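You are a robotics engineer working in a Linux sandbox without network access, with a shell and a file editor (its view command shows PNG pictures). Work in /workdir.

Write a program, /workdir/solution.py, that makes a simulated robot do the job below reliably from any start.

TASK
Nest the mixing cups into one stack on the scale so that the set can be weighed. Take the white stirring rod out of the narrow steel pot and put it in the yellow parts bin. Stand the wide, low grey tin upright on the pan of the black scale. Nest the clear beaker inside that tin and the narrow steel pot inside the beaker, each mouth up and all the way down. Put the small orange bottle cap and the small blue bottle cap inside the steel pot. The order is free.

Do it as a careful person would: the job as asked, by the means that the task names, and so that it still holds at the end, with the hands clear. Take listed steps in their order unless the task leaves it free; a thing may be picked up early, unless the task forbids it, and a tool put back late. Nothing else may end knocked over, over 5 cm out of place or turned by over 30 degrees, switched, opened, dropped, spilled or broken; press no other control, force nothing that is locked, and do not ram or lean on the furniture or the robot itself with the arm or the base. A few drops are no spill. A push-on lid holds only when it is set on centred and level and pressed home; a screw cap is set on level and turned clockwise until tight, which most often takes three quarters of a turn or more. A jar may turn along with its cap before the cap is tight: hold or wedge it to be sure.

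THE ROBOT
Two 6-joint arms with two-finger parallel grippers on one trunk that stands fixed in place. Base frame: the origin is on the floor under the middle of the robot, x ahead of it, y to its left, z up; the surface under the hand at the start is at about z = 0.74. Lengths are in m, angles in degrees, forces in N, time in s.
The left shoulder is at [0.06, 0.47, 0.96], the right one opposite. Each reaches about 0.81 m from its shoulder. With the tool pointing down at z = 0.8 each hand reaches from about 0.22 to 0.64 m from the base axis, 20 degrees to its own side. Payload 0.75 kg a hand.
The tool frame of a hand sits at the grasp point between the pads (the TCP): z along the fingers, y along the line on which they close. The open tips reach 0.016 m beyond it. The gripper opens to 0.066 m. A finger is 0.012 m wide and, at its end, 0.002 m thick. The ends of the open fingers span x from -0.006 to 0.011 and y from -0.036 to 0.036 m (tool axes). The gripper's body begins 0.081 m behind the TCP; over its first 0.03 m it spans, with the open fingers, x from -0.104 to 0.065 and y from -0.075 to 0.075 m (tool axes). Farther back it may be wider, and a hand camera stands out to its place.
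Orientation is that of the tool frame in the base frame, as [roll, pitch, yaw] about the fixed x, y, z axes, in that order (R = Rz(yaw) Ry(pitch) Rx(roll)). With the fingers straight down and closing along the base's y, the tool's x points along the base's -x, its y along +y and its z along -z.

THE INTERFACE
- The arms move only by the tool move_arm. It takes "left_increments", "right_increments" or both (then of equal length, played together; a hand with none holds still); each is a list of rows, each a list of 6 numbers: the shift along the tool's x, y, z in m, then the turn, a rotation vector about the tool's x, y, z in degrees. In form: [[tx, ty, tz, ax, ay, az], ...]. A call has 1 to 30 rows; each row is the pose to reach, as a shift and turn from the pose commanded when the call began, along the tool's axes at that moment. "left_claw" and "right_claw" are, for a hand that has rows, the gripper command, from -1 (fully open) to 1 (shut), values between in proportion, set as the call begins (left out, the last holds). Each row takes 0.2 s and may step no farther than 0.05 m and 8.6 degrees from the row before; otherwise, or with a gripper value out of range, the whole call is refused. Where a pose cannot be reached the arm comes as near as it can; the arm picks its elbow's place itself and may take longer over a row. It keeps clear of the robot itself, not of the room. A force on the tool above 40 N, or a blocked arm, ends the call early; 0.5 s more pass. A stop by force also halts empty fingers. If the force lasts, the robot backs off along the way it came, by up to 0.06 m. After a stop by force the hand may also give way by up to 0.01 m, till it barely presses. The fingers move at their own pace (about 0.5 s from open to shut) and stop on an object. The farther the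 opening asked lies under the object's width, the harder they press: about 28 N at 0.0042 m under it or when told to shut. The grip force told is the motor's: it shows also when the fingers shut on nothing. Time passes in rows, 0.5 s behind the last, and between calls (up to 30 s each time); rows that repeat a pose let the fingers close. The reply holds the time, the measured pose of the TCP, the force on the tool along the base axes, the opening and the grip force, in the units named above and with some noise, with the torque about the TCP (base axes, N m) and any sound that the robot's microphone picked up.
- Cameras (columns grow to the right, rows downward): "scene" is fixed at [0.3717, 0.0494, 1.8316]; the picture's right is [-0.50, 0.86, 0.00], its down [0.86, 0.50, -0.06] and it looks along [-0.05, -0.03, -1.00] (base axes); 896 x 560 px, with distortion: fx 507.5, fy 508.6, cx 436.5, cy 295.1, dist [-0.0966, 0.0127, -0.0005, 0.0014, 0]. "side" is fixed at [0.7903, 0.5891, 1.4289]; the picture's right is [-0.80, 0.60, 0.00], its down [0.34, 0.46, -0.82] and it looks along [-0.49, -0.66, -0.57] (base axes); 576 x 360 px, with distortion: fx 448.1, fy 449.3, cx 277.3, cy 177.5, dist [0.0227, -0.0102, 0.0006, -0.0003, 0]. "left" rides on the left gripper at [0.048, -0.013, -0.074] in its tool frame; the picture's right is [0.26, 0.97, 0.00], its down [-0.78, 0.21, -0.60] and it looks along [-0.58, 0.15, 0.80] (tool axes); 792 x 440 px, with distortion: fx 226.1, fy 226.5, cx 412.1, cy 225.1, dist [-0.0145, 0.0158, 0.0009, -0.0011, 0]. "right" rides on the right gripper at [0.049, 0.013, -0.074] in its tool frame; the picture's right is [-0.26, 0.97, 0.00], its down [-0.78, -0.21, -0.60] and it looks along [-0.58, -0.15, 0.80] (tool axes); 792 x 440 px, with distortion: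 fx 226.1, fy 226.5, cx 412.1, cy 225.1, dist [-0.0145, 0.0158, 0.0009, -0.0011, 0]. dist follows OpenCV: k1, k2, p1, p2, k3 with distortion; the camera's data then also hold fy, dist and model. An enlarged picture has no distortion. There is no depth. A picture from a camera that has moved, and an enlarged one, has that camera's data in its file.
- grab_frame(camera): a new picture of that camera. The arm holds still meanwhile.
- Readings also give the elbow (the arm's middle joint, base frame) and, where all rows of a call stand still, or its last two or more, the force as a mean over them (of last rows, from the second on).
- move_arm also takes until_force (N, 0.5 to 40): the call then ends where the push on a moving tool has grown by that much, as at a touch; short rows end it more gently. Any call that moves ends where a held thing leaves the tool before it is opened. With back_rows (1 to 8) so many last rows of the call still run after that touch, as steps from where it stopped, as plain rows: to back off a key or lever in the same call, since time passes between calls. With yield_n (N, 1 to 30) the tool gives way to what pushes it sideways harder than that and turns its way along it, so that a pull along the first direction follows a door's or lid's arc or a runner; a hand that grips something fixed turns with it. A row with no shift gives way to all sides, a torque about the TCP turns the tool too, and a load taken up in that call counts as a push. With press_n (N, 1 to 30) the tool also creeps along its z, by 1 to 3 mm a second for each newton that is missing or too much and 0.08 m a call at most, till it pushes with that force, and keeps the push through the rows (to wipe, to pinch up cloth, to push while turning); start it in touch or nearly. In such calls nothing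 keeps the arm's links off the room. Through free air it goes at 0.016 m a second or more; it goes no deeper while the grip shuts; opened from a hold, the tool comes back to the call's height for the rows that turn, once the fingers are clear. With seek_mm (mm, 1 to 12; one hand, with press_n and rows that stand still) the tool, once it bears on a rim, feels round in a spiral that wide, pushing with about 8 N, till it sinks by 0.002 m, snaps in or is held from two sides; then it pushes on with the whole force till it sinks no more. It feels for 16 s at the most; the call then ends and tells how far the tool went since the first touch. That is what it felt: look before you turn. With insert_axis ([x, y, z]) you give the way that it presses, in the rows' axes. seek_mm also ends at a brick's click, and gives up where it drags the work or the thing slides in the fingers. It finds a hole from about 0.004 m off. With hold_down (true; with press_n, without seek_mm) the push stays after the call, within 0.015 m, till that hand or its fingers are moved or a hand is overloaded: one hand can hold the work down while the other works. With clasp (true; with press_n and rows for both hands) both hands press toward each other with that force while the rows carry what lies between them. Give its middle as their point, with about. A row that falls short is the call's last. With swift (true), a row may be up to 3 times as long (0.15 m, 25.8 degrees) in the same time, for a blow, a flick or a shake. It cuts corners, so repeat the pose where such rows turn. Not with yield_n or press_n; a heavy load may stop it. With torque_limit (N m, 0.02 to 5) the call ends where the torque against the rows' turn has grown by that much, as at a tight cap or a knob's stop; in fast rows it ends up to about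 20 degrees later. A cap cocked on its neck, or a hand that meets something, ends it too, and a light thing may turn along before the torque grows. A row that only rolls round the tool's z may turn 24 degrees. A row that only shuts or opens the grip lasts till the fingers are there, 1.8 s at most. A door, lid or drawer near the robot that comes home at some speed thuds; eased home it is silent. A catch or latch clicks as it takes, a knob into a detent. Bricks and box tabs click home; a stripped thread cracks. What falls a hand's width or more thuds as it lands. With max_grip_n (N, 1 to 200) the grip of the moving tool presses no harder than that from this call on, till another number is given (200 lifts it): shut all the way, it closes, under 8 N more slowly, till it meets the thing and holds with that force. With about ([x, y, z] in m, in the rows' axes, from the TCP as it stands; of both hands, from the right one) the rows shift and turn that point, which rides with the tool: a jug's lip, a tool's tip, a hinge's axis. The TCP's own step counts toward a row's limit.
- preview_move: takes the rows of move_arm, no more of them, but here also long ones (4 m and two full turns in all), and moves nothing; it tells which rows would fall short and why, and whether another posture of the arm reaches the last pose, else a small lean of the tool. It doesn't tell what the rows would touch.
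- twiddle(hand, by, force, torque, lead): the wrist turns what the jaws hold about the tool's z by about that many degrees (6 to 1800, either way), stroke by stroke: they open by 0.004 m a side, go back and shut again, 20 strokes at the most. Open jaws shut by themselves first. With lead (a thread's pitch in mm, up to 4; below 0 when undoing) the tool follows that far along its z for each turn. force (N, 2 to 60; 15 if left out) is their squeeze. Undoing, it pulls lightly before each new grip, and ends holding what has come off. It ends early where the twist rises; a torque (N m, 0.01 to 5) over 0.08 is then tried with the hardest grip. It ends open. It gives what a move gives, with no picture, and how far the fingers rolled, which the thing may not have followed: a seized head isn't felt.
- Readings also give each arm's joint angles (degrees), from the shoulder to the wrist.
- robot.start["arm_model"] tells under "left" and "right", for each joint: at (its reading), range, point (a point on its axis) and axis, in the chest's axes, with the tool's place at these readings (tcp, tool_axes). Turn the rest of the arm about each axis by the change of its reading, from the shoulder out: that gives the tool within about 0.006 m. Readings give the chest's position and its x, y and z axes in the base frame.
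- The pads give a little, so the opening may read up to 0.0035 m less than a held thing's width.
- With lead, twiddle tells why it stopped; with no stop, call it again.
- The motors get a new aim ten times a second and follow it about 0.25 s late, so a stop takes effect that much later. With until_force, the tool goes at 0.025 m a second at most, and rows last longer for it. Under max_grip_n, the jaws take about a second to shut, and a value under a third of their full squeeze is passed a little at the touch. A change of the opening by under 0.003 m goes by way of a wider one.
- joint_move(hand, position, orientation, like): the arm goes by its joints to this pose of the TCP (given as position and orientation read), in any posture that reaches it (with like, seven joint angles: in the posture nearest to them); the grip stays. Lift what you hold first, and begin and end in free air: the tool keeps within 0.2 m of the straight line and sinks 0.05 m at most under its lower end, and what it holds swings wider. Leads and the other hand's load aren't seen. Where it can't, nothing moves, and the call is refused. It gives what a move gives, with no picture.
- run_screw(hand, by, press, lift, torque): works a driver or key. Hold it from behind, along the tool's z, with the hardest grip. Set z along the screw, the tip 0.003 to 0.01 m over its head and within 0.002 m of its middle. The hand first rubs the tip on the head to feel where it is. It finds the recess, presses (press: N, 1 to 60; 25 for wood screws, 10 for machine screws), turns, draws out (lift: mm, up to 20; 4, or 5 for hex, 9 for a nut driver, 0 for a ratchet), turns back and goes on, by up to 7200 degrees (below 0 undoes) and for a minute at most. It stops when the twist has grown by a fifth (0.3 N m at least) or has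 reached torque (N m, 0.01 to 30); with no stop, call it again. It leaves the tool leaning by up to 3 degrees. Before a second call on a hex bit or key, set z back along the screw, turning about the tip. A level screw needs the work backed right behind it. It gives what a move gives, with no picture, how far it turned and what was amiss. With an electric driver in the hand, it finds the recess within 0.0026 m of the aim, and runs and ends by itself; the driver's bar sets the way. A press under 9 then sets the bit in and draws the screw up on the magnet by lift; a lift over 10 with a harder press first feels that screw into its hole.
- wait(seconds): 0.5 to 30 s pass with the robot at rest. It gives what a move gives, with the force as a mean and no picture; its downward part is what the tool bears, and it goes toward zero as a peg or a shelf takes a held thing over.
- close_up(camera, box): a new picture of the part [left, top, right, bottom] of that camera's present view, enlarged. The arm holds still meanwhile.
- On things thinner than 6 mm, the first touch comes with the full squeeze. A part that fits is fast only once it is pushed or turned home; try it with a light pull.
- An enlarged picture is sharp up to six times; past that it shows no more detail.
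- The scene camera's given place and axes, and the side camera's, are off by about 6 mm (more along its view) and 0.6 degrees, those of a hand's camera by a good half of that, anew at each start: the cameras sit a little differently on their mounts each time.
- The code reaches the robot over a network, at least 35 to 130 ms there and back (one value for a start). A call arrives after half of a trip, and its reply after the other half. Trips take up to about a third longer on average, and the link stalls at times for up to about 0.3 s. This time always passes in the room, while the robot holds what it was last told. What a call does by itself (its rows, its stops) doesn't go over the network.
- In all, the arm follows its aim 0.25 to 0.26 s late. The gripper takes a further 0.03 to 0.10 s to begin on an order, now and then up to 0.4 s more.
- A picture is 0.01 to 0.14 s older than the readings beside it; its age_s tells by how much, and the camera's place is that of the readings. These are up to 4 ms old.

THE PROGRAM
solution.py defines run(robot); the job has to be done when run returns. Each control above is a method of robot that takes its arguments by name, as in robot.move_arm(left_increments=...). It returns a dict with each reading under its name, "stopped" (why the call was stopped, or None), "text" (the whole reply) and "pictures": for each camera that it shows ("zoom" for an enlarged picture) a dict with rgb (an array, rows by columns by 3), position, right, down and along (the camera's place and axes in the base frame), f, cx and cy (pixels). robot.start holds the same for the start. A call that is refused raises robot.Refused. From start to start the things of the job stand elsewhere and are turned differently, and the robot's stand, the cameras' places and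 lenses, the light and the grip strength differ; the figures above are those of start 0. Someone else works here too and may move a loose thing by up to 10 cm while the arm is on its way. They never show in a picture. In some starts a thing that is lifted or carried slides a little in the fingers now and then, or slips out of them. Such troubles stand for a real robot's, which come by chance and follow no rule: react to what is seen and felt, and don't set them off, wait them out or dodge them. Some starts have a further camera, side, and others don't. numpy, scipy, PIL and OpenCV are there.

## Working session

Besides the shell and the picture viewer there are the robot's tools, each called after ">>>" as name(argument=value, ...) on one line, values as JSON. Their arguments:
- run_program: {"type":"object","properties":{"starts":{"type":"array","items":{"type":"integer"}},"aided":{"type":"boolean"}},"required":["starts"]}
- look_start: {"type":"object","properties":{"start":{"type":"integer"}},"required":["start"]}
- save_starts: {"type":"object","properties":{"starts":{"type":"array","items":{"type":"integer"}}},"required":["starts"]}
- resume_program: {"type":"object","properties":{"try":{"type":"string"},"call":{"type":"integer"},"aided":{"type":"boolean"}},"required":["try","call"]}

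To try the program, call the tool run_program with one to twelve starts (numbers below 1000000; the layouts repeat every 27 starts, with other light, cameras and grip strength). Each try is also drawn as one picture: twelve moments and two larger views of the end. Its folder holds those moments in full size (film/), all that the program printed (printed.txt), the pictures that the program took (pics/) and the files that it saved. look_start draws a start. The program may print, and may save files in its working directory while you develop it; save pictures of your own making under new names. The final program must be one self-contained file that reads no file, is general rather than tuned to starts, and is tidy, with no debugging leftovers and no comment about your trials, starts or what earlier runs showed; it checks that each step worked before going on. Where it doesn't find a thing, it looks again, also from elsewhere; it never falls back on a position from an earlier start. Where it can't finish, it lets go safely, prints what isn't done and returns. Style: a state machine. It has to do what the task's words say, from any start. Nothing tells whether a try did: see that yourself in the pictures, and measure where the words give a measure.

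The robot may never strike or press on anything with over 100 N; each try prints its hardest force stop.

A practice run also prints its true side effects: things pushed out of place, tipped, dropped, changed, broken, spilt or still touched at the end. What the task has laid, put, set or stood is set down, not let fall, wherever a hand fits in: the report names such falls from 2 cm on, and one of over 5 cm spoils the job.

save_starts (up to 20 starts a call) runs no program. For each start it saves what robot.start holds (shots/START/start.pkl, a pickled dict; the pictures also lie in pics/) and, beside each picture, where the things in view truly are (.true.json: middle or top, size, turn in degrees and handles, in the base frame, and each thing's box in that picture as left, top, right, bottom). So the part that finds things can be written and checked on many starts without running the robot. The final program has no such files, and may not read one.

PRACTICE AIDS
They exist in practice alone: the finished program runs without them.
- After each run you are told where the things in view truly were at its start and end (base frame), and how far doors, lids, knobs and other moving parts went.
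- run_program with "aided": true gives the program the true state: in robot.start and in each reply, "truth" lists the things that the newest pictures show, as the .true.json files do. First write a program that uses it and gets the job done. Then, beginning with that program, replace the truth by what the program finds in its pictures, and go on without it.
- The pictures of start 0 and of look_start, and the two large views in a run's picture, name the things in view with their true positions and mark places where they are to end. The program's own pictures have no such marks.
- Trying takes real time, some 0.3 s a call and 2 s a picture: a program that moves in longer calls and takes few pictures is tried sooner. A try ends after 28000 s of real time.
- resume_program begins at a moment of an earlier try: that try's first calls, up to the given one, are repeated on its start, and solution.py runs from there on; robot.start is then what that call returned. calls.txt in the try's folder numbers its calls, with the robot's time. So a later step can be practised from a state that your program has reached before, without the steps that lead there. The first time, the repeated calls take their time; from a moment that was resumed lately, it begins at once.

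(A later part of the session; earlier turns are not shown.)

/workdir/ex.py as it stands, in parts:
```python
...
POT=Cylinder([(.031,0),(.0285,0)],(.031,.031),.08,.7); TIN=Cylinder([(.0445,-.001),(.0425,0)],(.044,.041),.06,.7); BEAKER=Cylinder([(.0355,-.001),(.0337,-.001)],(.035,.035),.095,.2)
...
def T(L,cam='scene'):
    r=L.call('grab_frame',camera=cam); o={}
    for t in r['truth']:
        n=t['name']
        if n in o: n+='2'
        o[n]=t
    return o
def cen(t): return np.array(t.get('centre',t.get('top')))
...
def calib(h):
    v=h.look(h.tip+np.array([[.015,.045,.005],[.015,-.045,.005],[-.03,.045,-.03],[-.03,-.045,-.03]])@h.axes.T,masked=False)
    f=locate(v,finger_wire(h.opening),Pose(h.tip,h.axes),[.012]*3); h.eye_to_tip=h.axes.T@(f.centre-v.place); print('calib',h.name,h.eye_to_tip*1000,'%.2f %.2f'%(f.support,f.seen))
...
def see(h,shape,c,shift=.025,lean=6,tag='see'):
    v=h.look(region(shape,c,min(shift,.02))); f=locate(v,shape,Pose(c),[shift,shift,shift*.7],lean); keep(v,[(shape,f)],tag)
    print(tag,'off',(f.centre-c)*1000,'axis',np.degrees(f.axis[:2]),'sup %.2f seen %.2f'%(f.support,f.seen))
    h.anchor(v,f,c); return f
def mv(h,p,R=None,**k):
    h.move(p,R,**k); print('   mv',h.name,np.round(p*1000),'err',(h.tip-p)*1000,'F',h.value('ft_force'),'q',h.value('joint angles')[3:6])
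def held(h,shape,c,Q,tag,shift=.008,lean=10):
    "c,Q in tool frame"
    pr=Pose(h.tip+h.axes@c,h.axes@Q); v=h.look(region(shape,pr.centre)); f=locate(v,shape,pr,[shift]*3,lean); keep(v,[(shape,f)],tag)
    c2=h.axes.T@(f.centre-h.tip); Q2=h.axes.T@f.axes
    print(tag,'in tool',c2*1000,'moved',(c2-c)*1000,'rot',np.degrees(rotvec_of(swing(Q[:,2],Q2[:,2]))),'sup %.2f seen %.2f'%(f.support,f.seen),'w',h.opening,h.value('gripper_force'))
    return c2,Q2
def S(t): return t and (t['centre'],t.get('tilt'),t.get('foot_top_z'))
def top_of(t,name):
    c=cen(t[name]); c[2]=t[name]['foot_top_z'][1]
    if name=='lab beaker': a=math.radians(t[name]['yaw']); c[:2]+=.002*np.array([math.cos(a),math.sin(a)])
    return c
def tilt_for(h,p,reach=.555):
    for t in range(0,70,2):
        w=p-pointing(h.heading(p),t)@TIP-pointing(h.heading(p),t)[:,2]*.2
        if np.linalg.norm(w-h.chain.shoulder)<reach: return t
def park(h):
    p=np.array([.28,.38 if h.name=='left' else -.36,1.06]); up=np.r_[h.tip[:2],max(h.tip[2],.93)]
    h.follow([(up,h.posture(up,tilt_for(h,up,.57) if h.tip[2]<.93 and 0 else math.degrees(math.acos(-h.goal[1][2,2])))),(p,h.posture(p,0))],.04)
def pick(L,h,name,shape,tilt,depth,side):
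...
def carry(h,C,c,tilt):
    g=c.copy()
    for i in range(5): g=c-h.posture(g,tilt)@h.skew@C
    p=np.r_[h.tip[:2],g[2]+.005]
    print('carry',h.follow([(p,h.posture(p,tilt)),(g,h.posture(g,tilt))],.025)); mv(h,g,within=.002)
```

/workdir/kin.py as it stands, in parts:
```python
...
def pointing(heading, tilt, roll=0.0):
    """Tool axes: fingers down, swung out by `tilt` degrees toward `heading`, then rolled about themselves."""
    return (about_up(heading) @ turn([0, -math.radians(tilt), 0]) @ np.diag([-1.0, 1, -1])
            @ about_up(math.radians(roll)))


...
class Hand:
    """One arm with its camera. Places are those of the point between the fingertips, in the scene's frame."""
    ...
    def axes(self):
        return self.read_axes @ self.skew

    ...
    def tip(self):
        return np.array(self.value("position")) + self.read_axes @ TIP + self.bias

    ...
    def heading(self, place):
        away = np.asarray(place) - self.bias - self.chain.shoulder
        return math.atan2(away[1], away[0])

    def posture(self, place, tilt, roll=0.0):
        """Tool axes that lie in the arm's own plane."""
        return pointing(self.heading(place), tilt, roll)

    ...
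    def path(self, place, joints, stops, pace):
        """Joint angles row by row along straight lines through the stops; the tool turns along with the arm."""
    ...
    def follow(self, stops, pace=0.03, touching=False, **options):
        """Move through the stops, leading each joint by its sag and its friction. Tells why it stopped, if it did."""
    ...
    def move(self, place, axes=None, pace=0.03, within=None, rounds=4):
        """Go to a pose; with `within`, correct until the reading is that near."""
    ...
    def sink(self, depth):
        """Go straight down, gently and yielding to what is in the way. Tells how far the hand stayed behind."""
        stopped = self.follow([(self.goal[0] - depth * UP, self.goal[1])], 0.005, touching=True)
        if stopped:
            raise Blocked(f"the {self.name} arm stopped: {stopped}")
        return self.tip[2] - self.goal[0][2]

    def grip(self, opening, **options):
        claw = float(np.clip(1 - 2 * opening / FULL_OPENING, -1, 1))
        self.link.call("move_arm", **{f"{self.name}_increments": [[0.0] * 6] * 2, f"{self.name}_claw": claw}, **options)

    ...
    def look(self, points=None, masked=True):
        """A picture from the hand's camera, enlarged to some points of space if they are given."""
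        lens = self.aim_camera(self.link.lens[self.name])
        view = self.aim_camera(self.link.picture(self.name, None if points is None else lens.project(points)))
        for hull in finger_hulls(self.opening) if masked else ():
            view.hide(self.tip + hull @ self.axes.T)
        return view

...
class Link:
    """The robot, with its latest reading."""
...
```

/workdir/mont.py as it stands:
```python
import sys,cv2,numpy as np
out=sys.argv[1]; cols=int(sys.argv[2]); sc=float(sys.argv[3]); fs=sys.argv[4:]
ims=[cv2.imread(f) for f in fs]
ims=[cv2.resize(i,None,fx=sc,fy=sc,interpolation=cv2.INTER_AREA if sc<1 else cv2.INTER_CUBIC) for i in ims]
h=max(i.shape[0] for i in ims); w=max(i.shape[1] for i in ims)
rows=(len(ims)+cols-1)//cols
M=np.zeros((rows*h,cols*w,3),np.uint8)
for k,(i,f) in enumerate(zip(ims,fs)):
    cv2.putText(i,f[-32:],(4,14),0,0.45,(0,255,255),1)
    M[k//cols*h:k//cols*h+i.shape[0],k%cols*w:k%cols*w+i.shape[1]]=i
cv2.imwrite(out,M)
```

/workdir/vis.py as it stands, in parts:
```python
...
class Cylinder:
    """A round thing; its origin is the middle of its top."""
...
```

>>> run_program(starts=[1,16], aided=true)

```text
start 1: the program crashed; ended at 67 s after 53 calls; force stops 0; side effects: none; picture: runs/010_start1/film.png
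truly, at the start (base frame, m): stirring rod middle [0.35, 0.189, 0.816], turned -90.0 degrees; repair kit bin middle [0.54, 0.268, 0.802], turned 0.0 degrees; scrap tin middle [0.319, -0.25, 0.77], turned 75.0 degrees; bench scale pan top [0.518, 0.018, 0.758], turned -90.0 degrees; lab beaker middle [0.444, -0.222, 0.787], turned -70.0 degrees; stirrer pot middle [0.35, 0.208, 0.78], turned -90.0 degrees; lid middle [0.33, 0.088, 0.748], turned -90.0 degrees; lid middle [0.33, -0.042, 0.748], turned -90.0 degrees; bench scale tare button middle [0.414, -0.037, 0.759], slid to -0.0 (shut 0.0, open 0.002); bench scale middle [0.5, 0.018, 0.749], turned -90.0 degrees
truly, at the end (base frame, m): stirring rod middle [0.35, 0.189, 0.816], turned -90.0 degrees; repair kit bin middle [0.54, 0.268, 0.802], turned 0.0 degrees; scrap tin middle [0.513, 0.019, 0.788], turned 66.0 degrees; bench scale pan top [0.518, 0.018, 0.758], turned -90.0 degrees; lab beaker middle [0.42, -0.192, 0.787], turned -70.0 degrees; stirrer pot middle [0.35, 0.208, 0.78], turned -90.0 degrees; lid middle [0.33, 0.088, 0.748], turned -90.0 degrees; lid middle [0.33, -0.042, 0.748], turned -90.0 degrees; bench scale middle [0.5, 0.018, 0.749], turned -90.0 degrees; bench scale tare button middle [0.414, -0.037, 0.759], slid to -0.0 (shut 0.0, open 0.002); ink pad middle [0.71, 0.078, 0.748], turned -90.0 degrees; bore gauge middle [0.68, -0.162, 0.91], turned -90.0 degrees; rubber stamp middle [0.74, 0.188, 0.778], turned -90.0 degrees; barcode scanner middle [0.69, 0.308, 0.836], turned 90.0 degrees; pad of route cards middle [0.37, 0.5, 0.745], turned -90.0 degrees; air valve middle [0.72, 0.384, 0.814], turned to 90.0 degrees (shut 0.0, open 90.0)
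truly, parts that move: bench scale tare button slides from 0 (shut) to 2 (open) mm: -0 at the start, -0 to -0 on the way, -0 at the end; index button slides from 0 (shut) to 4 (open) mm: -0 at the start, -0 to -0 on the way, -0 at the end; barcode scanner trigger turns from 0 (shut) to 12 (open) degrees: -0 at the start, -0 to -0 on the way, -0 at the end; earthing finger slides from 0 (shut) to 12 (open) mm: 6 at the start, 6 to 6 on the way, 6 at the end; air valve turns from 0 (shut) to 90 (open) degrees: 90 at the start, 90 to 90 on the way, 90 at the end
.2, 4.3, 4.9] q [61.0, -0.6, 34.3]
lag 5.136429609349014 ([0.516, 0.019, 0.79], 3, [0.758, 0.822])
   mv right [485.  51. 837.] err [-0.  -2.   0.1] F [-2.9, -2.5, -8.1] q [61.1, -0.4, 37.0]
([0.513, 0.019, 0.788], 0, [0.758, 0.818])
lab beaker tilt 38
far off [-3.1  3.  -3.2] axis [-0.1 -0.1] sup 0.88 seen 0.95
   mv right [ 425. -196.  850.] err [-0.6 -0.1 -0.7] F [9.1, 5.5, -8.3] q [125.6, -3.0, 4.9]
near off [ 2.  -3.2  2. ] axis [-0.3  0.2] sup 0.86 seen 0.82
   mv right [ 425. -196.  820.] err [-0.2  0.3 -0.3] F [1.8, 1.8, 6.9] q [126.8, -0.8, -1.4]
lifted in tool [ -5.  -33.9 -14.5] moved [ 4.   0.6 -2.5] rot [ 1.3 -0.2 -1. ] sup 0.68 seen 0.38 w 0.0043 33.2
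  !! stopped in row 8 (right hand): the held thing left the tool; the commanded pose is now the measured one | right joints allow a turn about the tool's z of: [170.0, -170.0] stopped in row 8 (right hand): the held thing left the tool; the commanded pose is now the measured one
carry stopped in row 8 (right hand): the held thing left the tool; the commanded pose is now the measured one
   mv right [496.  44. 913.] err [1.7 0.2 0.2] F [-16.4, -21.1, -2.7] q [58.4, -11.0, 42.6]
over in tool [  7.2 -35.2 -12.4] moved [12.2 -1.3  2.1] rot [-8.3  8.4  6.5] sup 0.57 seen 0.54 w 0.0 25.7
dest off [-2.3  3.9 -2.7] axis [ 1.9 -1.2] sup 0.81 seen 0.51
Traceback (most recent call last):
  File "solution.py", line 14, in run
    g=h.tip+np.r_[(c0-top_of(tt,name))[:2],0]; g[2]+=dest+.008-tt[name]['foot_top_z'][0]; mv(h,np.r_[g[:2],h.tip[2]-.003]); mv(h,g,pace=.01)
                                                                                          ~~^^^^^^^^^^^^^^^^^^^^^^^^^^^^^^
  File "/workdir/ex.py", line 38, in mv
    h.move(p,R,**k); print('   mv',h.name,np.round(p*1000),'err',(h.tip-p)*1000,'F',h.value('ft_force'),'q',h.value('joint angles')[3:6])
    ~~~~~~^^^^^^^^^
  File "/workdir/kin.py", line 187, in move
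    stopped = self.follow([(place, axes)], pace)
  File "/workdir/kin.py", line 147, in follow
    for joints in self.path(start, last, stops, pace):
                  ~~~~~~~~~^^^^^^^^^^^^^^^^^^^^^^^^^^
  File "/workdir/kin.py", line 129, in path
    raise Blocked(f"the {self.name} arm does not reach {np.round(at, 3)}")
kin.Blocked: the right arm does not reach [0.5 0.1 0.9]

start 16: the program ran to its end; ended at 103 s after 88 calls; force stops 0; side effects: stirrer was dropped, not set down; stirring rod was let fall 11 cm into its place; picture: runs/010_start16/film.png
truly, at the start (base frame, m): stirring rod middle [0.35, 0.221, 0.816], turned -90.0 degrees; repair kit bin middle [0.473, 0.277, 0.802], turned -2.0 degrees; scrap tin middle [0.327, -0.262, 0.77], turned -66.0 degrees; bench scale pan top [0.518, 0.05, 0.758], turned -90.0 degrees; lab beaker middle [0.495, -0.175, 0.787], turned -95.0 degrees; stirrer pot middle [0.35, 0.24, 0.78], turned -90.0 degrees; lid middle [0.33, 0.12, 0.748], turned -90.0 degrees; lid middle [0.33, -0.01, 0.748], turned -90.0 degrees; bench scale tare button middle [0.414, -0.005, 0.759], slid to -0.0 (shut 0.0, open 0.002); bench scale middle [0.5, 0.05, 0.749], turned -90.0 degrees; bore gauge middle [0.68, -0.13, 0.91], turned -90.0 degrees
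truly, at the end (base frame, m): stirring rod middle [0.481, 0.261, 0.746], turned 5.0 degrees; repair kit bin middle [0.473, 0.277, 0.802], turned -2.0 degrees; scrap tin middle [0.518, 0.055, 0.788], turned -63.0 degrees; bench scale pan top [0.518, 0.05, 0.758], turned -90.0 degrees; lab beaker middle [0.516, 0.057, 0.809], turned -84.0 degrees; stirrer pot middle [0.346, 0.241, 0.78], turned -85.0 degrees; lid middle [0.33, 0.12, 0.748], turned -90.0 degrees; lid middle [0.33, -0.01, 0.748], turned -90.0 degrees; stator middle [0.5, -0.5, 0.907], turned 95.0 degrees; pad of route cards middle [0.37, 0.55, 0.745], turned -90.0 degrees
truly, parts that move: bench scale tare button slides from 0 (shut) to 2 (open) mm: -0 at the start, -0 to -0 on the way, -0 at the end; earthing finger slides from 0 (shut) to 12 (open) mm: 6 at the start, 6 to 6 on the way, 6 at the end; air valve turns from 0 (shut) to 90 (open) degrees: 90 at the start, 90 to 90 on the way, 90 at the end; barcode scanner trigger turns from 0 (shut) to 12 (open) degrees: -0 at the start, -0 to -0 on the way, -0 at the end
 1.4  1.4] F [16.5, 21.0, -5.4] q [55.8, 0.0, 29.0]
over in tool [ -5.1 -43.  -14.6] moved [ 0.1 -0.2 -0.8] rot [-0.1 -0.6  0.1] sup 0.74 seen 0.59 w 0.0041 32.9
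   mv right [489.  75. 830.] err [ 0.9  0.  -0.2] F [18.8, 24.6, -6.5] q [57.2, 1.5, 28.0]
   mv right [489.  75. 820.] err [-2.3  1.6  0.5] F [-4.9, -5.9, 2.9] q [57.5, 0.9, 27.0]
lag 3.2999819185033363 ([0.516, 0.053, 0.793], 7, [0.756, 0.829])
   mv right [487.  78. 849.] err [1.3 0.3 3.2] F [13.1, 16.8, -6.4] q [55.9, -0.2, 30.7]
([0.516, 0.053, 0.788], 0, [0.758, 0.818])
lab beaker tilt 46
far off [ 0.8 -1.9  0.3] axis [-0.7  0.6] sup 0.85 seen 0.94
   mv right [ 474. -150.  850.] err [ 1.7 -0.2 -0.8] F [11.6, 9.6, -5.7] q [114.8, 1.9, -2.5]
near off [0.6 0.6 0.3] axis [ 0.  -0.5] sup 0.92 seen 0.85
   mv right [ 474. -150.  820.] err [ 0.9 -0.6  0.2] F [6.6, 4.3, 9.0] q [115.1, 1.8, -6.7]
lifted in tool [ -1.  -34.  -10.2] moved [10.1 -1.7  1.5] rot [-7.2  8.9  7.8] sup 0.72 seen 0.48 w 0.0044 32.9
carry None
   mv right [495.  76. 922.] err [-0.2 -0.9 -1. ] F [19.2, 25.0, -1.5] q [55.6, 0.3, 33.4]
over in tool [  6.2 -44.9  -9.7] moved [  7.2 -10.9   0.5] rot [ 2.6 10.7 -6.2] sup 0.82 seen 0.79 w 0.0037 32.7
dest off [ 1.2 -3.2 -2.6] axis [0.4 0.9] sup 0.85 seen 0.42
   mv right [491.  77. 921.] err [-1.2 -0.3  0.9] F [19.5, 24.2, -2.9] q [56.7, -0.1, 32.7]
   mv right [491.  77. 855.] err [-0.4 -1.1  2.5] F [2.4, 4.7, 4.5] q [61.8, 0.3, 23.0]
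lag 4.451212178744002 ([0.517, 0.054, 0.813], 7, [0.76, 0.866])
   mv right [491.  76. 882.] err [1.8 2.7 1.7] F [-3.1, -3.1, -8.9] q [58.0, 0.7, 28.2]
([0.516, 0.057, 0.809], 0, [0.762, 0.857])
rodfar off [ 5.5 -4.4  2.7] axis [-2.5 -3.1] sup 0.81 seen 0.42
   mv left [350. 202. 891.] err [ 3.1  3.  -3. ] F [-0.2, 2.0, 5.2] q [118.3, 36.9, 45.5]
   mv left [350. 187. 864.] err [-1.   1.  -1.4] F [1.8, -1.0, 6.3] q [118.9, 39.6, 40.4]
rod w 0.0037
   mv left [350. 174. 889.] err [-1.5  2.   0.4] F [1.6, -0.3, -9.9] q [116.0, 36.5, 43.8]
   mv left [348. 126. 996.] err [ 2.3 -2.1 -1.9] F [-8.4, 8.1, -5.3] q [96.7, 26.0, 59.2]
rod w 0.0037 ([0.35, 0.159, 0.946], 31, [0.874, 1.018])
every row is in reach
   mv left [ 473.  217. 1000.] err [-0.1  0.5 -2.7] F [-16.7, 9.0, -6.0] q [66.1, 8.9, 86.2]
   mv left [473. 217. 900.] err [-0.5  0.6 -1. ] F [2.3, -1.1, 5.6] q [87.1, 20.0, 62.1]
([0.471, 0.259, 0.86], 41, [0.796, 0.925])
   mv left [472. 218. 999.] err [0.4 0.1 2.9] F [0.5, -1.2, -8.0] q [73.2, 18.2, 79.3]
([0.481, 0.261, 0.746], 90, [0.744, 0.749])
```

```bash
cd /workdir; head -14 runs/010_start1/printed.txt | cut -c1-200; head -12 runs/010_start16/printed.txt | cut -c1-200; ls runs/010_start1/d*.png runs/010_start16/d*.png | xargs -n1 basename | tr '\n' ' '; python mont.py v/m.png 3 0.62 runs/010_start1/d03*.png runs/010_start1/d06*.png runs/010_start1/d07*.png runs/010_start16/d03*.png runs/010_start16/d06*.png runs/010_start16/d07*.png runs/010_start16/d08*.png runs/010_start16/d09*.png runs/010_start16/d10*.png
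```

```text
calib left [-50.5   6.5  95. ] 0.74 0.95
calib right [-43.  -11.1  88.2] 0.92 0.93
scrap tin tilt 34
far off [ 3.4 -8.7 -2.9] axis [ 0.2 -1. ] sup 0.74 seen 0.92
   mv right [ 287. -221.  815.] err [-0.9  0.5 -0. ] F [-5.6, -4.6, 4.3] q [149.3, -1.3, -5.5]
near off [ 2.9 -3.   3.6] axis [ 0.2 -0.1] sup 0.71 seen 0.82
   mv right [ 287. -221.  785.] err [-0.8  0.7  0.3] F [4.0, 2.0, 7.6] q [149.9, -0.3, -12.8]
lifted in tool [ -5.8 -42.5 -12.6] moved [ 3.4  1.8 -1.9] rot [ 0.6  0.5 -0.4] sup 0.75 seen 0.50 w 0.0036 32.8
carry None
   mv right [487.  47. 829.] err [0.2 0.5 0.5] F [15.5, 17.7, -5.6] q [61.2, -0.3, 36.0]
over in tool [ -5.4 -42.2 -14. ] moved [ 0.4  0.3 -1.4] rot [-0.1 -0.7  0.1] sup 0.72 seen 0.51 w 0.0036 33.2
   mv right [488.  52. 826.] err [0.5 0.6 0.4] F [-16.8, -21.4, -0.4] q [59.0, -0.5, 37.1]
   mv right [488.  52. 813.] err [-1.3  0.   1.1] F [5.2, 4.3, 4.9] q [61.0, -0.6, 34.3]
lag 5.136429609349014 ([0.516, 0.019, 0.79], 3, [0.758, 0.822])
calib left [-40.7   9.8  87.5] 0.81 0.92
calib right [-42.5  -9.2  87.5] 0.89 0.93
scrap tin tilt 42
far off [-1.5  7.5  2.8] axis [-2.7  1.5] sup 0.84 seen 0.90
   mv right [ 296. -232.  815.] err [1.6 0.6 0.4] F [1.8, 3.7, 8.4] q [153.0, -1.5, -19.8]
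near off [ 2.3 -0.7 -0.1] axis [ 0.6 -0.1] sup 0.78 seen 0.81
   mv right [ 296. -232.  785.] err [-0.6 -0.  -0.5] F [-7.2, -6.1, 6.0] q [152.9, -0.5, -27.5]
lifted in tool [ -5.2 -42.9 -13.8] moved [ 5.9 -0.2 -0.3] rot [-4.1 -3.1  3.4] sup 0.78 seen 0.58 w 0.0041 32.9
carry None
   mv right [487.  80. 831.] err [-1.3  1.4  1.4] F [16.5, 21.0, -5.4] q [55.8, 0.0, 29.0]
over in tool [ -5.1 -43.  -14.6] moved [ 0.1 -0.2 -0.8] rot [-0.1 -0.6  0.1] sup 0.74 seen 0.59 w 0.0041 32.9
   mv right [489.  75. 830.] err [ 0.9  0.  -0.2] F [18.8, 24.6, -6.5] q [57.2, 1.5, 28.0]
d01_far.png d02_near.png d03_lifted.png d04_over.png d05_far.png d06_near.png d07_lifted.png d08_over.png d09_dest.png d01_far.png d02_near.png d03_lifted.png d04_over.png d05_far.png d06_near.png d07_lifted.png d08_over.png d09_dest.png d10_rodfar.png 
```

View /workdir/v/m.png

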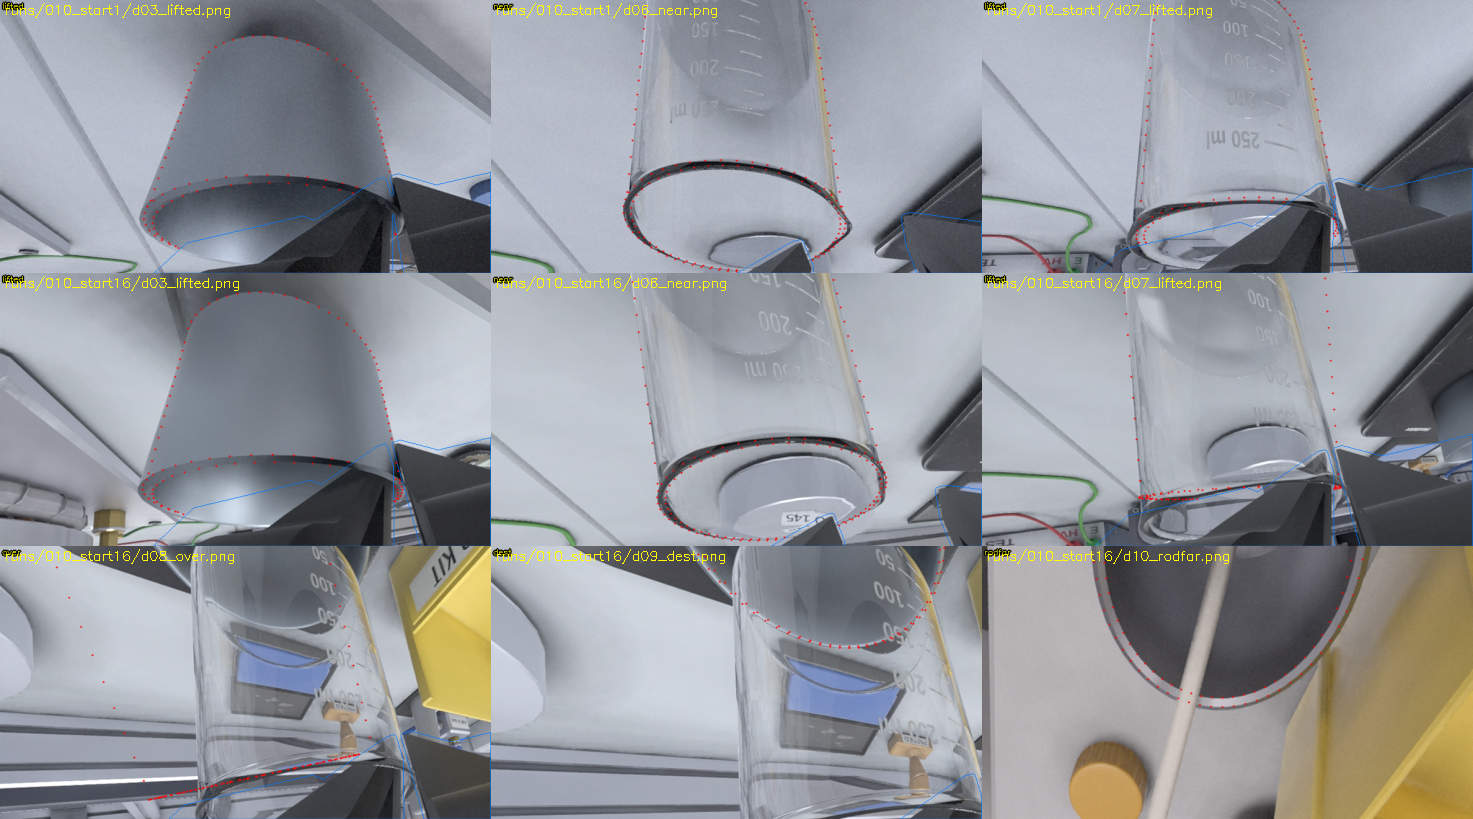

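```bash
cd /workdir; sed -i 's/def tilt_for(h,p,reach=.555):/def tilt_for(h,p,reach=.58):/; s/for t in range(0,70,2):/for t in range(14,70,2):/' ex.py
cat > solution.py <<'E'
import sys; sys.path.insert(0,'/workdir')
from ex import *
def run(robot):
    L=Link(robot); l,r=Hand(L,'left'),Hand(L,'right')
    for h in(l,r): park(h); calib(h)
    h=l; t=T(L); pot=top_of(t,'stirrer pot'); rod=cen(t['stirring rod'])
    ax=np.array([0,-.5,.866]); g=rod+ax*.064
    R=pointing(-math.pi/2,45); h.grip(.04)
    p=pot+[-.05,.06,.1]; h.move(p,h.posture(p,10),pace=.04); see(h,POT,pot,tag='rodfar')
    mv(h,g+R[:,2]*-.03,R); h.look(); mv(h,g+R[:,2]*.006,R,within=.002); h.grip(0); print('rod w',h.opening); h.look()
    mv(h,h.tip+ax*.03); mv(h,h.tip+ax*.06+UP*.05); print('rod w',h.opening,S(T(L,'left').get('stirring rod')))
    b=cen(t['repair kit bin']); a=math.radians(t['repair kit bin']['yaw']); u=np.array([-math.sin(a),math.cos(a),0]); u*=np.sign(u@[-1,1,0])
    p=np.r_[(b-u*.07)[:2],.95]; R=pointing(math.atan2(-u[1],-u[0]),0)
    try:
        mv(h,p,R); h.look(); mv(h,np.r_[p[:2],.785]); print(S(T(L,'left').get('stirring rod'))); print('lag',h.sink(.008)*1000,S(T(L,'left').get('stirring rod')))
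    except Blocked as e: print(e)
    h.look(); h.grip(.015); mv(h,h.tip+UP*.12); park(h); print(S(T(L).get('stirring rod')))
    t=T(L); pan=cen(t['bench scale pan'])+[-.018,0,0]
    for name,shape,dest,clear in(('scrap tin',TIN,.758,.025),('lab beaker',BEAKER,.761,.07),('stirrer pot',POT,.765,.1)):
        c=np.r_[pan[:2],dest+shape.height+clear]; src=top_of(T(L),name)
        tilt,h=min(((max(tilt_for(x,c-.015*UP) or 99,tilt_for(x,src) or 99),x) for x in(l,r)),key=lambda e:e[0]); print(name,h.name,'tilt',tilt)
        for k in range(3):
            C,Q=pick(L,h,name,shape,tilt,.015 if shape is not POT else .011,1 if h is r else -1)
            carry(h,C,c-(pointing(h.heading(c),0)[:,0]*-.03 if shape is POT else 0),tilt)
            if h.opening>.0005: break
            park(h)
        C,Q=held(h,shape,C,Q,'over')
        tt=T(L,h.name)
        if shape is POT:
            c0=top_of(tt,'lab beaker'); see(h,BEAKER,c0,.012,4,'dest')
            for k in range(2):
                foot=h.tip+h.axes@(C-Q[:,2]*.08); print('lean',np.degrees((h.axes@Q)[:2,2]))
                mv(h,h.tip+c0+.008*UP-foot,within=.001); C,Q=held(h,shape,C,Q,'above',.004,4); f=see(h,BEAKER,c0,.005,3,'dest'); tt=T(L,h.name)
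                print('EST top',(h.tip+h.axes@C-c0)*1000,'foot',(h.tip+h.axes@(C-Q[:,2]*.08)-c0)*1000,'TRUE mid',(cen(tt[name])-top_of(tt,'lab beaker'))*1000,S(tt[name]))
            for k in range(6):
                print('lag',h.sink(.016)*1000,S(T(L,h.name).get(name)),S(T(L,h.name).get('lab beaker')))
                if h.tip[2]-h.goal[0][2]>.007: break
        else:
            c0=pan if name=='scrap tin' else cen(tt['scrap tin'])
            g=h.tip+np.r_[(c0-top_of(tt,name))[:2],0]; g[2]+=dest+.008-tt[name]['foot_top_z'][0]; mv(h,np.r_[g[:2],h.tip[2]-.003]); mv(h,g,pace=.01)
            print('lag',h.sink(.014)*1000,S(T(L,h.name).get(name)))
        h.look(); h.grip(.008); h.look(); mv(h,h.tip+UP*.04); park(h); print(S(T(L).get(name)))
    h=r
    for name in('lid','lid2'):
        tt=T(L); cs=sorted([cen(tt[n]) for n in('lid','lid2') if n in tt and cen(tt[n])[2]<.755],key=lambda c:c[1]); c=cs[0]; pot=top_of(tt,'stirrer pot')
        tilt=tilt_for(h,pot+.03*UP); h.grip(.056)
        CAP=Cylinder([(.018,0)],(.018,.018),.016,1.); top=c+.008*UP
        p=c+UP*.06; h.move(p,h.posture(p,tilt),pace=.04); see(h,CAP,top,.015,4,'cap'); mv(h,c+UP*.02); see(h,CAP,top,.006,2,'cap')
        mv(h,c-UP*.001,within=.002); h.grip(0); print('cap w',h.opening); p=pot+UP*.035
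        h.follow([(np.r_[h.tip[:2],p[2]],h.goal[1]),(p,h.posture(p,tilt))]); see(h,BEAKER,top_of(tt,'lab beaker'),.012,4,'capdest'); mv(h,p,within=.0015)
        mv(h,pot+UP*.004,pace=.01); print('lag',h.sink(.012)*1000,[S(v) for k,v in T(L,'right').items() if k.startswith('lid')])
        h.look(); h.grip(.041); mv(h,h.tip+UP*.05); h.look(); park(h)
E
```

```text
(no output)
```

>>> run_program(starts=[0,5,16], aided=true)

```text
start 0: the program ran to its end; ended at 204 s after 168 calls; force stops 0; side effects: none; picture: runs/011_start0/film.png
truly, at the start (base frame, m): stirring rod middle [0.319, 0.101, 0.816], turned -90.0 degrees; repair kit bin middle [0.458, 0.24, 0.802], turned -1.0 degrees; scrap tin middle [0.326, -0.236, 0.77], turned -1.0 degrees; bench scale pan top [0.487, -0.07, 0.758], turned -90.0 degrees; lab beaker middle [0.52, -0.26, 0.787], turned -4.0 degrees; stirrer pot middle [0.319, 0.12, 0.78], turned -90.0 degrees; lid middle [0.299, 0.0, 0.748], turned -90.0 degrees; lid middle [0.299, -0.13, 0.748], turned -90.0 degrees; bench scale tare button middle [0.383, -0.125, 0.759], slid to -0.0 (shut 0.0, open 0.002); bench scale middle [0.469, -0.07, 0.749], turned -90.0 degrees
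truly, at the end (base frame, m): stirring rod middle [0.455, 0.226, 0.75], turned -90.0 degrees; repair kit bin middle [0.458, 0.24, 0.802], turned -1.0 degrees; scrap tin middle [0.471, -0.07, 0.788], turned -2.0 degrees; bench scale pan top [0.487, -0.07, 0.758], turned -90.0 degrees; lab beaker middle [0.472, -0.069, 0.809], turned 8.0 degrees; stirrer pot middle [0.456, -0.073, 0.897], turned -113.0 degrees; lid middle [0.173, 0.043, 0.054], turned -30.0 degrees; lid middle [0.455, -0.047, 0.945], turned -103.0 degrees; stator middle [0.5, -0.55, 0.907], turned 95.0 degrees; pad of route cards middle [0.37, 0.5, 0.745], turned -90.0 degrees; bench scale tare button middle [0.383, -0.125, 0.759], slid to -0.0 (shut 0.0, open 0.002); sponge middle [0.4, 0.65, 0.756]; index button middle [0.595, 0.565, 0.818], slid to -0.0 (shut 0.0, open 0.004)
truly, parts that move: bench scale tare button slides from 0 (shut) to 2 (open) mm: -0 at the start, -0 to -0 on the way, -0 at the end; index button slides from 0 (shut) to 4 (open) mm: -0 at the start, -0 to -0 on the way, -0 at the end; barcode scanner trigger turns from 0 (shut) to 12 (open) degrees: -0 at the start, -0 to -0 on the way, -0 at the end; air valve turns from 0 (shut) to 90 (open) degrees: 90 at the start, 90 to 90 on the way, 90 at the end; earthing finger slides from 0 (shut) to 12 (open) mm: 6 at the start, 6 to 6 on the way, 6 at the end
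0.459, -0.07, 0.9], 1, [0.859, 0.94])
lean [-0.5 -0.3]
   mv right [454. -48. 935.] err [ 0.1 -0.  -0.7] F [10.5, 10.5, -5.6] q [74.6, -0.5, 57.6]
above in tool [ -0.5 -29.2 -10.1] moved [-0.1 -0.  -0. ] rot [ 0.3 -0.1 -0.1] sup 0.73 seen 0.51 w 0.0038 28.1
dest off [-0.9 -0.7  2.9] axis [-3.8 -1. ] sup 0.49 seen 1.00
EST top [ 5.9  1.8 84.2] foot [1.6 0.2 4.4] TRUE mid [-21.   -6.3  41. ] ([0.453, -0.076, 0.898], 0, [0.858, 0.938])
lag 14.071877005792931 ([0.455, -0.073, 0.897], 1, [0.856, 0.937]) ([0.472, -0.07, 0.809], 1, [0.761, 0.857])
   mv right [462. -42. 971.] err [ 1.6 -1.2  3.9] F [0.5, 1.9, -7.3] q [67.8, -0.3, 64.6]
([0.456, -0.073, 0.897], 0, [0.857, 0.937])
cap off [15.7  0.8  8.4] axis [-3.6  0.1] sup 0.37 seen 0.86
   mv right [ 299. -130.  768.] err [-0.4  2.6 -0. ] F [-5.7, -6.7, 5.5] q [120.1, 0.3, 24.0]
cap off [6.  0.1 1.2] axis [-2.1 -2.2] sup 0.44 seen 0.92
   mv right [ 299. -130.  747.] err [ 1.2 -0.8 -0.1] F [-6.9, -8.4, 6.6] q [119.8, 1.6, 21.3]
cap w 0.0311
capdest off [-0.1 14.8  2.4] axis [-0.4  4.1] sup 0.40 seen 1.00
   mv right [456. -73. 972.] err [-0.1  0.8  0.4] F [-17.6, -19.1, -6.9] q [54.5, -0.4, 78.1]
   mv right [456. -73. 941.] err [ 1.3  1.8 -0.3] F [1.4, 1.7, 5.5] q [59.0, -0.6, 73.1]
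lag 9.872638205537744 [([0.299, 0.0, 0.748], 0, [0.74, 0.756]), ([0.456, -0.046, 0.944], 1, [0.936, 0.953])]
   mv right [459. -69. 989.] err [ 2.  -1.  -0.3] F [-19.3, -19.2, -8.7] q [48.2, -0.5, 82.7]
cap off [ -1.3 -16.2  -5.5] axis [-4.7 -0.7] sup 0.36 seen 1.00
   mv right [299.   0. 768.] err [ 1.1 -0.2 -1. ] F [1.0, 3.8, 6.5] q [89.8, 0.0, 38.8]
cap off [ 6.6 -4.2 -1.4] axis [-0.7  0.6] sup 0.47 seen 1.00
   mv right [299.   0. 747.] err [-0.6 -0.3  0.3] F [0.6, 3.2, 5.3] q [90.5, 0.4, 35.9]
cap w 0.0268
  !! stopped in row 10 (right hand): the held thing left the tool; the commanded pose is now the measured one | right joints allow a turn about the tool's z of: [170.0, -170.0] heard: thud stopped in row 10 (right hand): the held thing left the tool; the commanded pose is now the measured one
capdest off [ 9.  -7.7  8.7] axis [1. 4.] sup 0.31 seen 0.91
   mv right [456. -73. 972.] err [0.5 0.5 0.3] F [-10.5, -9.9, -2.0] q [57.7, 5.8, 77.4]
   mv right [456. -73. 941.] err [ 0.2 -0.8 -0.7] F [3.1, 3.5, 5.8] q [62.9, 5.8, 72.3]
lag 0.7093123719666972 [([0.173, 0.043, 0.054], 0, [0.046, 0.062]), ([0.455, -0.047, 0.945], 1, [0.937, 0.953])]
   mv right [458. -73. 979.] err [-0.2 -0.9 -1.1] F [0.5, 1.4, -8.3] q [56.5, 6.1, 78.8]

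start 5: the program crashed; ended at 159 s after 138 calls; force stops 1, the hardest at 40 N; side effects: stick pot tipped; hardener/cap is still touched; picture: runs/011_start5/film.png
truly, at the start (base frame, m): stirring rod middle [0.3, 0.209, 0.816], turned -90.0 degrees; repair kit bin middle [0.456, 0.291, 0.802], turned -21.0 degrees; scrap tin middle [0.263, -0.154, 0.77], turned 149.0 degrees; bench scale pan top [0.468, 0.038, 0.758], turned -90.0 degrees; lab beaker middle [0.399, -0.269, 0.787], turned 118.0 degrees; stirrer pot middle [0.3, 0.228, 0.78], turned -90.0 degrees; lid middle [0.28, 0.108, 0.748], turned -90.0 degrees; lid middle [0.28, -0.022, 0.748], turned -90.0 degrees; bench scale tare button middle [0.364, -0.017, 0.759], slid to -0.0 (shut 0.0, open 0.002); bench scale middle [0.45, 0.038, 0.749], turned -90.0 degrees; barcode scanner middle [0.64, 0.328, 0.836], turned 90.0 degrees; bore gauge middle [0.63, -0.142, 0.91], turned -90.0 degrees
truly, at the end (base frame, m): stirring rod middle [0.446, 0.286, 0.75], turned 72.0 degrees; repair kit bin middle [0.456, 0.291, 0.802], turned -21.0 degrees; scrap tin middle [0.446, 0.036, 0.788], turned 147.0 degrees; bench scale pan top [0.468, 0.038, 0.758], turned -90.0 degrees; lab beaker middle [0.447, 0.037, 0.809], turned 133.0 degrees; stirrer pot middle [0.459, 0.028, 0.885], turned -87.0 degrees; lid middle [0.28, 0.108, 0.748], turned -90.0 degrees; lid middle [0.466, 0.034, 1.009], turned -102.0 degrees; bench scale middle [0.45, 0.038, 0.749], turned -90.0 degrees; bench scale tare button middle [0.364, -0.017, 0.759], slid to -0.0 (shut 0.0, open 0.002); bore gauge middle [0.63, -0.142, 0.91], turned -90.0 degrees; ink pad middle [0.66, 0.098, 0.748], turned -90.0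 degrees; pad of route cards middle [0.32, 0.55, 0.745], turned -90.0 degrees; rubber stamp middle [0.69, 0.208, 0.778], turned -90.0 degrees; barcode scanner middle [0.64, 0.328, 0.836], turned 90.0 degrees; barcode scanner trigger middle [0.674, 0.328, 0.865], turned to -0.0 degrees (shut 0.0, open 12.0)
truly, parts that move: bench scale tare button slides from 0 (shut) to 2 (open) mm: -0 at the start, -0 to -0 on the way, -0 at the end; index button slides from 0 (shut) to 4 (open) mm: -0 at the start, -0 to -0 on the way, -0 at the end; earthing finger slides from 0 (shut) to 12 (open) mm: 6 at the start, 6 to 6 on the way, 6 at the end; air valve turns from 0 (shut) to 90 (open) degrees: 90 at the start, 90 to 90 on the way, 90 at the end; barcode scanner trigger turns from 0 (shut) to 12 (open) degrees: -0 at the start, -0 to -0 on the way, -0 at the end
 17. 939.] err [ 0.5  0.1 -0.4] F [-13.7, 15.0, -4.2] q [59.1, -0.1, 71.1]
above in tool [ 1.5 29.2 -7.8] moved [ 0.7 -0.6 -1. ] rot [0.5 1.8 0. ] sup 0.74 seen 0.57 w 0.0032 24.5
dest off [1.4 0.4 0.8] axis [-1.4  1. ] sup 0.54 seen 1.00
EST top [14.1  0.1 86.2] foot [-3.7  1.7  8.2] TRUE mid [-11.6   9.6  45. ] ([0.436, 0.045, 0.902], 5, [0.858, 0.945])
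lag 8.225286480882165 ([0.44, 0.043, 0.897], 3, [0.855, 0.939]) ([0.449, 0.034, 0.809], 0, [0.762, 0.857])
   mv left [441.  13. 964.] err [ 1.5 -0.9  3. ] F [-3.1, 3.8, -8.8] q [52.7, 0.0, 76.8]
([0.459, 0.028, 0.885], 41, [0.826, 0.944])
cap off [-6.2 -0.1 -2. ] axis [4.4 1.2] sup 0.80 seen 1.00
   mv right [280. -22. 768.] err [-2.6 -3.  -1.4] F [-4.9, -12.6, 6.3] q [108.0, -0.4, 12.9]
cap off [-2.7 -0.7  0.6] axis [-1.   1.3] sup 0.81 seen 1.00
   mv right [280. -22. 747.] err [-0.6 -1.6 -0.9] F [-6.0, -10.4, 5.9] q [107.7, -0.6, 10.1]
cap w 0.0348
capdest off [8.  2.5 2.4] axis [-0.4  1. ] sup 0.24 seen 0.56
  !! stopped in row 5 (right hand): the force on the tool passed its limit at 40 N (the readings are from after the stop); the commanded pose is now the measured one | right joints allow a turn about the tool's z of: [170.0, -170.0] stops so far: 1, the hardest at 40 N stopped in row 5 (right hand): the force on the tool passed its limit at 40 N (the readings are from after the stop); the commanded pose is now the measured one
Traceback (most recent call last):
  File "solution.py", line 50, in run
    h.follow([(np.r_[h.tip[:2],p[2]],h.goal[1]),(p,h.posture(p,tilt))]); see(h,BEAKER,top_of(tt,'lab beaker'),.012,4,'capdest'); mv(h,p,within=.0015)
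                                                                                                                                 ~~^^^^^^^^^^^^^^^^^^
  File "/workdir/ex.py", line 38, in mv
    h.move(p,R,**k); print('   mv',h.name,np.round(p*1000),'err',(h.tip-p)*1000,'F',h.value('ft_force'),'q',h.value('joint angles')[3:6])
    ~~~~~~^^^^^^^^^
  File "/workdir/kin.py", line 189, in move
    raise Blocked(f"the {self.name} arm stopped: {stopped}")
kin.Blocked: the right arm stopped: stopped in row 5 (right hand): the force on the tool passed its limit at 40 N (the readings are from after the stop); the commanded pose is now the measured one

start 16: the program ran to its end; ended at 191 s after 167 calls; force stops 0; side effects: none; picture: runs/011_start16/film.png
truly, at the start (base frame, m): stirring rod middle [0.35, 0.221, 0.816], turned -90.0 degrees; repair kit bin middle [0.473, 0.277, 0.802], turned -2.0 degrees; scrap tin middle [0.327, -0.262, 0.77], turned -66.0 degrees; bench scale pan top [0.518, 0.05, 0.758], turned -90.0 degrees; lab beaker middle [0.495, -0.175, 0.787], turned -95.0 degrees; stirrer pot middle [0.35, 0.24, 0.78], turned -90.0 degrees; lid middle [0.33, 0.12, 0.748], turned -90.0 degrees; lid middle [0.33, -0.01, 0.748], turned -90.0 degrees; bench scale tare button middle [0.414, -0.005, 0.759], slid to -0.0 (shut 0.0, open 0.002); bench scale middle [0.5, 0.05, 0.749], turned -90.0 degrees; bore gauge middle [0.68, -0.13, 0.91], turned -90.0 degrees
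truly, at the end (base frame, m): stirring rod middle [0.466, 0.269, 0.75], turned 89.0 degrees; repair kit bin middle [0.473, 0.277, 0.802], turned -2.0 degrees; scrap tin middle [0.503, 0.051, 0.788], turned -56.0 degrees; bench scale pan top [0.518, 0.05, 0.758], turned -90.0 degrees; lab beaker middle [0.502, 0.051, 0.809], turned -93.0 degrees; stirrer pot middle [0.488, 0.05, 0.885], turned -82.0 degrees; lid middle [0.487, 0.053, 0.87], turned -112.0 degrees; lid middle [0.496, 0.05, 0.856], turned 49.0 degrees; stator middle [0.5, -0.5, 0.907], turned 95.0 degrees; pad of route cards middle [0.37, 0.55, 0.745], turned -90.0 degrees
truly, parts that move: bench scale tare button slides from 0 (shut) to 2 (open) mm: -0 at the start, -0 to -0 on the way, -0 at the end; barcode scanner trigger turns from 0 (shut) to 12 (open) degrees: -0 at the start, -0 to -0 on the way, -0 at the end; index button slides from 0 (shut) to 4 (open) mm: -0 at the start, -0 to -0 on the way, -0 at the end; air valve turns from 0 (shut) to 90 (open) degrees: 90 at the start, 90 to 90 on the way, 90 at the end; earthing finger slides from 0 (shut) to 12 (open) mm: 6 at the start, 6 to 6 on the way, 6 at the end
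0.2] rot [ 0.  -0.1 -0. ] sup 0.85 seen 0.57 w 0.0031 32.9
dest off [1.1 0.7 2. ] axis [0.8 0.2] sup 0.30 seen 1.00
EST top [-0.3  6.1 79. ] foot [-3.2  1.6 -0.8] TRUE mid [16.1  6.  53. ] ([0.517, 0.056, 0.91], 3, [0.867, 0.952])
lean [2.1 3.2]
   mv left [484.  32. 937.] err [-1.7  1.1 -4.8] F [27.3, -26.9, 4.1] q [29.3, 0.6, 84.1]
above in tool [ 0.6 29.1 -9.6] moved [-0.1 -0.7 -0.8] rot [-0.5  0.   0.1] sup 0.85 seen 0.56 w 0.0031 33.0
dest off [ 3.8 -1.   3.2] axis [0.  0.1] sup 0.35 seen 0.94
EST top [-3.3  6.2 80.6] foot [-4.9  1.3  0.8] TRUE mid [18.1  5.  57. ] ([0.519, 0.055, 0.914], 3, [0.871, 0.956])
lag 2.1328967451765823 ([0.52, 0.055, 0.904], 3, [0.862, 0.947]) ([0.501, 0.052, 0.809], 0, [0.762, 0.857])
lag 10.66209452754563 ([0.521, 0.055, 0.898], 2, [0.856, 0.939]) ([0.502, 0.053, 0.81], 1, [0.761, 0.858])
   mv left [480.  33. 953.] err [-2.5  2.   4. ] F [-9.5, 8.9, -1.3] q [16.0, 0.6, 93.1]
([0.521, 0.053, 0.897], 0, [0.857, 0.937])
cap off [-6.  -3.8 -2.3] axis [2.4 3.5] sup 0.81 seen 0.92
   mv right [330. -10. 768.] err [1.1 4.4 1.7] F [0.5, 0.9, 5.1] q [108.9, 0.2, -6.7]
cap off [-2.6 -0.3  1.9] axis [ 0.7 -0.2] sup 0.83 seen 1.00
   mv right [330. -10. 747.] err [-0.5 -0.7  0.6] F [2.6, 3.5, 4.2] q [109.8, 1.0, -9.5]
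cap w 0.0343
capdest off [12.  14.3 10.4] axis [-0.8 -0.5] sup 0.31 seen 0.44
   mv right [521.  53. 972.] err [-0.5  0.4  0.3] F [-20.8, -25.0, -7.1] q [24.9, 0.1, 59.1]
   mv right [521.  53. 941.] err [-2.1  0.3  2.9] F [23.4, 27.5, 2.6] q [37.4, -0.2, 49.4]
lag 12.117683281961057 [([0.33, 0.12, 0.748], 0, [0.74, 0.756]), ([0.526, 0.069, 0.953], 3, [0.944, 0.962])]
   mv right [519.  54. 991.] err [-0.3 -0.4 -1.8] F [-8.2, -10.6, -0.8] q [16.1, -0.2, 65.0]
cap off [ -7.5 -15.3 -13.2] axis [-1.   1.8] sup 0.93 seen 0.40
   mv right [330. 120. 768.] err [-0.4 -0.3  1.2] F [3.5, 5.2, 4.6] q [76.7, -0.4, 10.9]
cap off [-1.3 -0.3  1.5] axis [ 0.3 -0.9] sup 0.84 seen 1.00
   mv right [330. 120. 747.] err [-1.5  0.6 -0.2] F [-7.4, -19.0, 8.1] q [75.5, -1.6, 10.1]
cap w 0.0343
capdest off [-7.4  7.1 -0. ] axis [ 0.2 -0.2] sup 0.21 seen 0.23
   mv right [521.  53. 972.] err [ 0.6  0.2 -1.3] F [-19.7, -24.2, -7.3] q [43.7, -1.5, 48.6]
   mv right [521.  53. 941.] err [ 3.6 -1.6  2.1] F [4.0, 6.3, 6.5] q [48.3, -0.6, 43.5]
lag 2.787639006981202 [([0.514, 0.058, 0.933], 2, [0.924, 0.941]), ([0.509, 0.054, 0.869], 177, [0.859, 0.878])]
   mv right [526.  51. 982.] err [ 0.6  1.1 -2.4] F [-21.4, -24.6, -7.0] q [40.4, -0.8, 50.9]
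```

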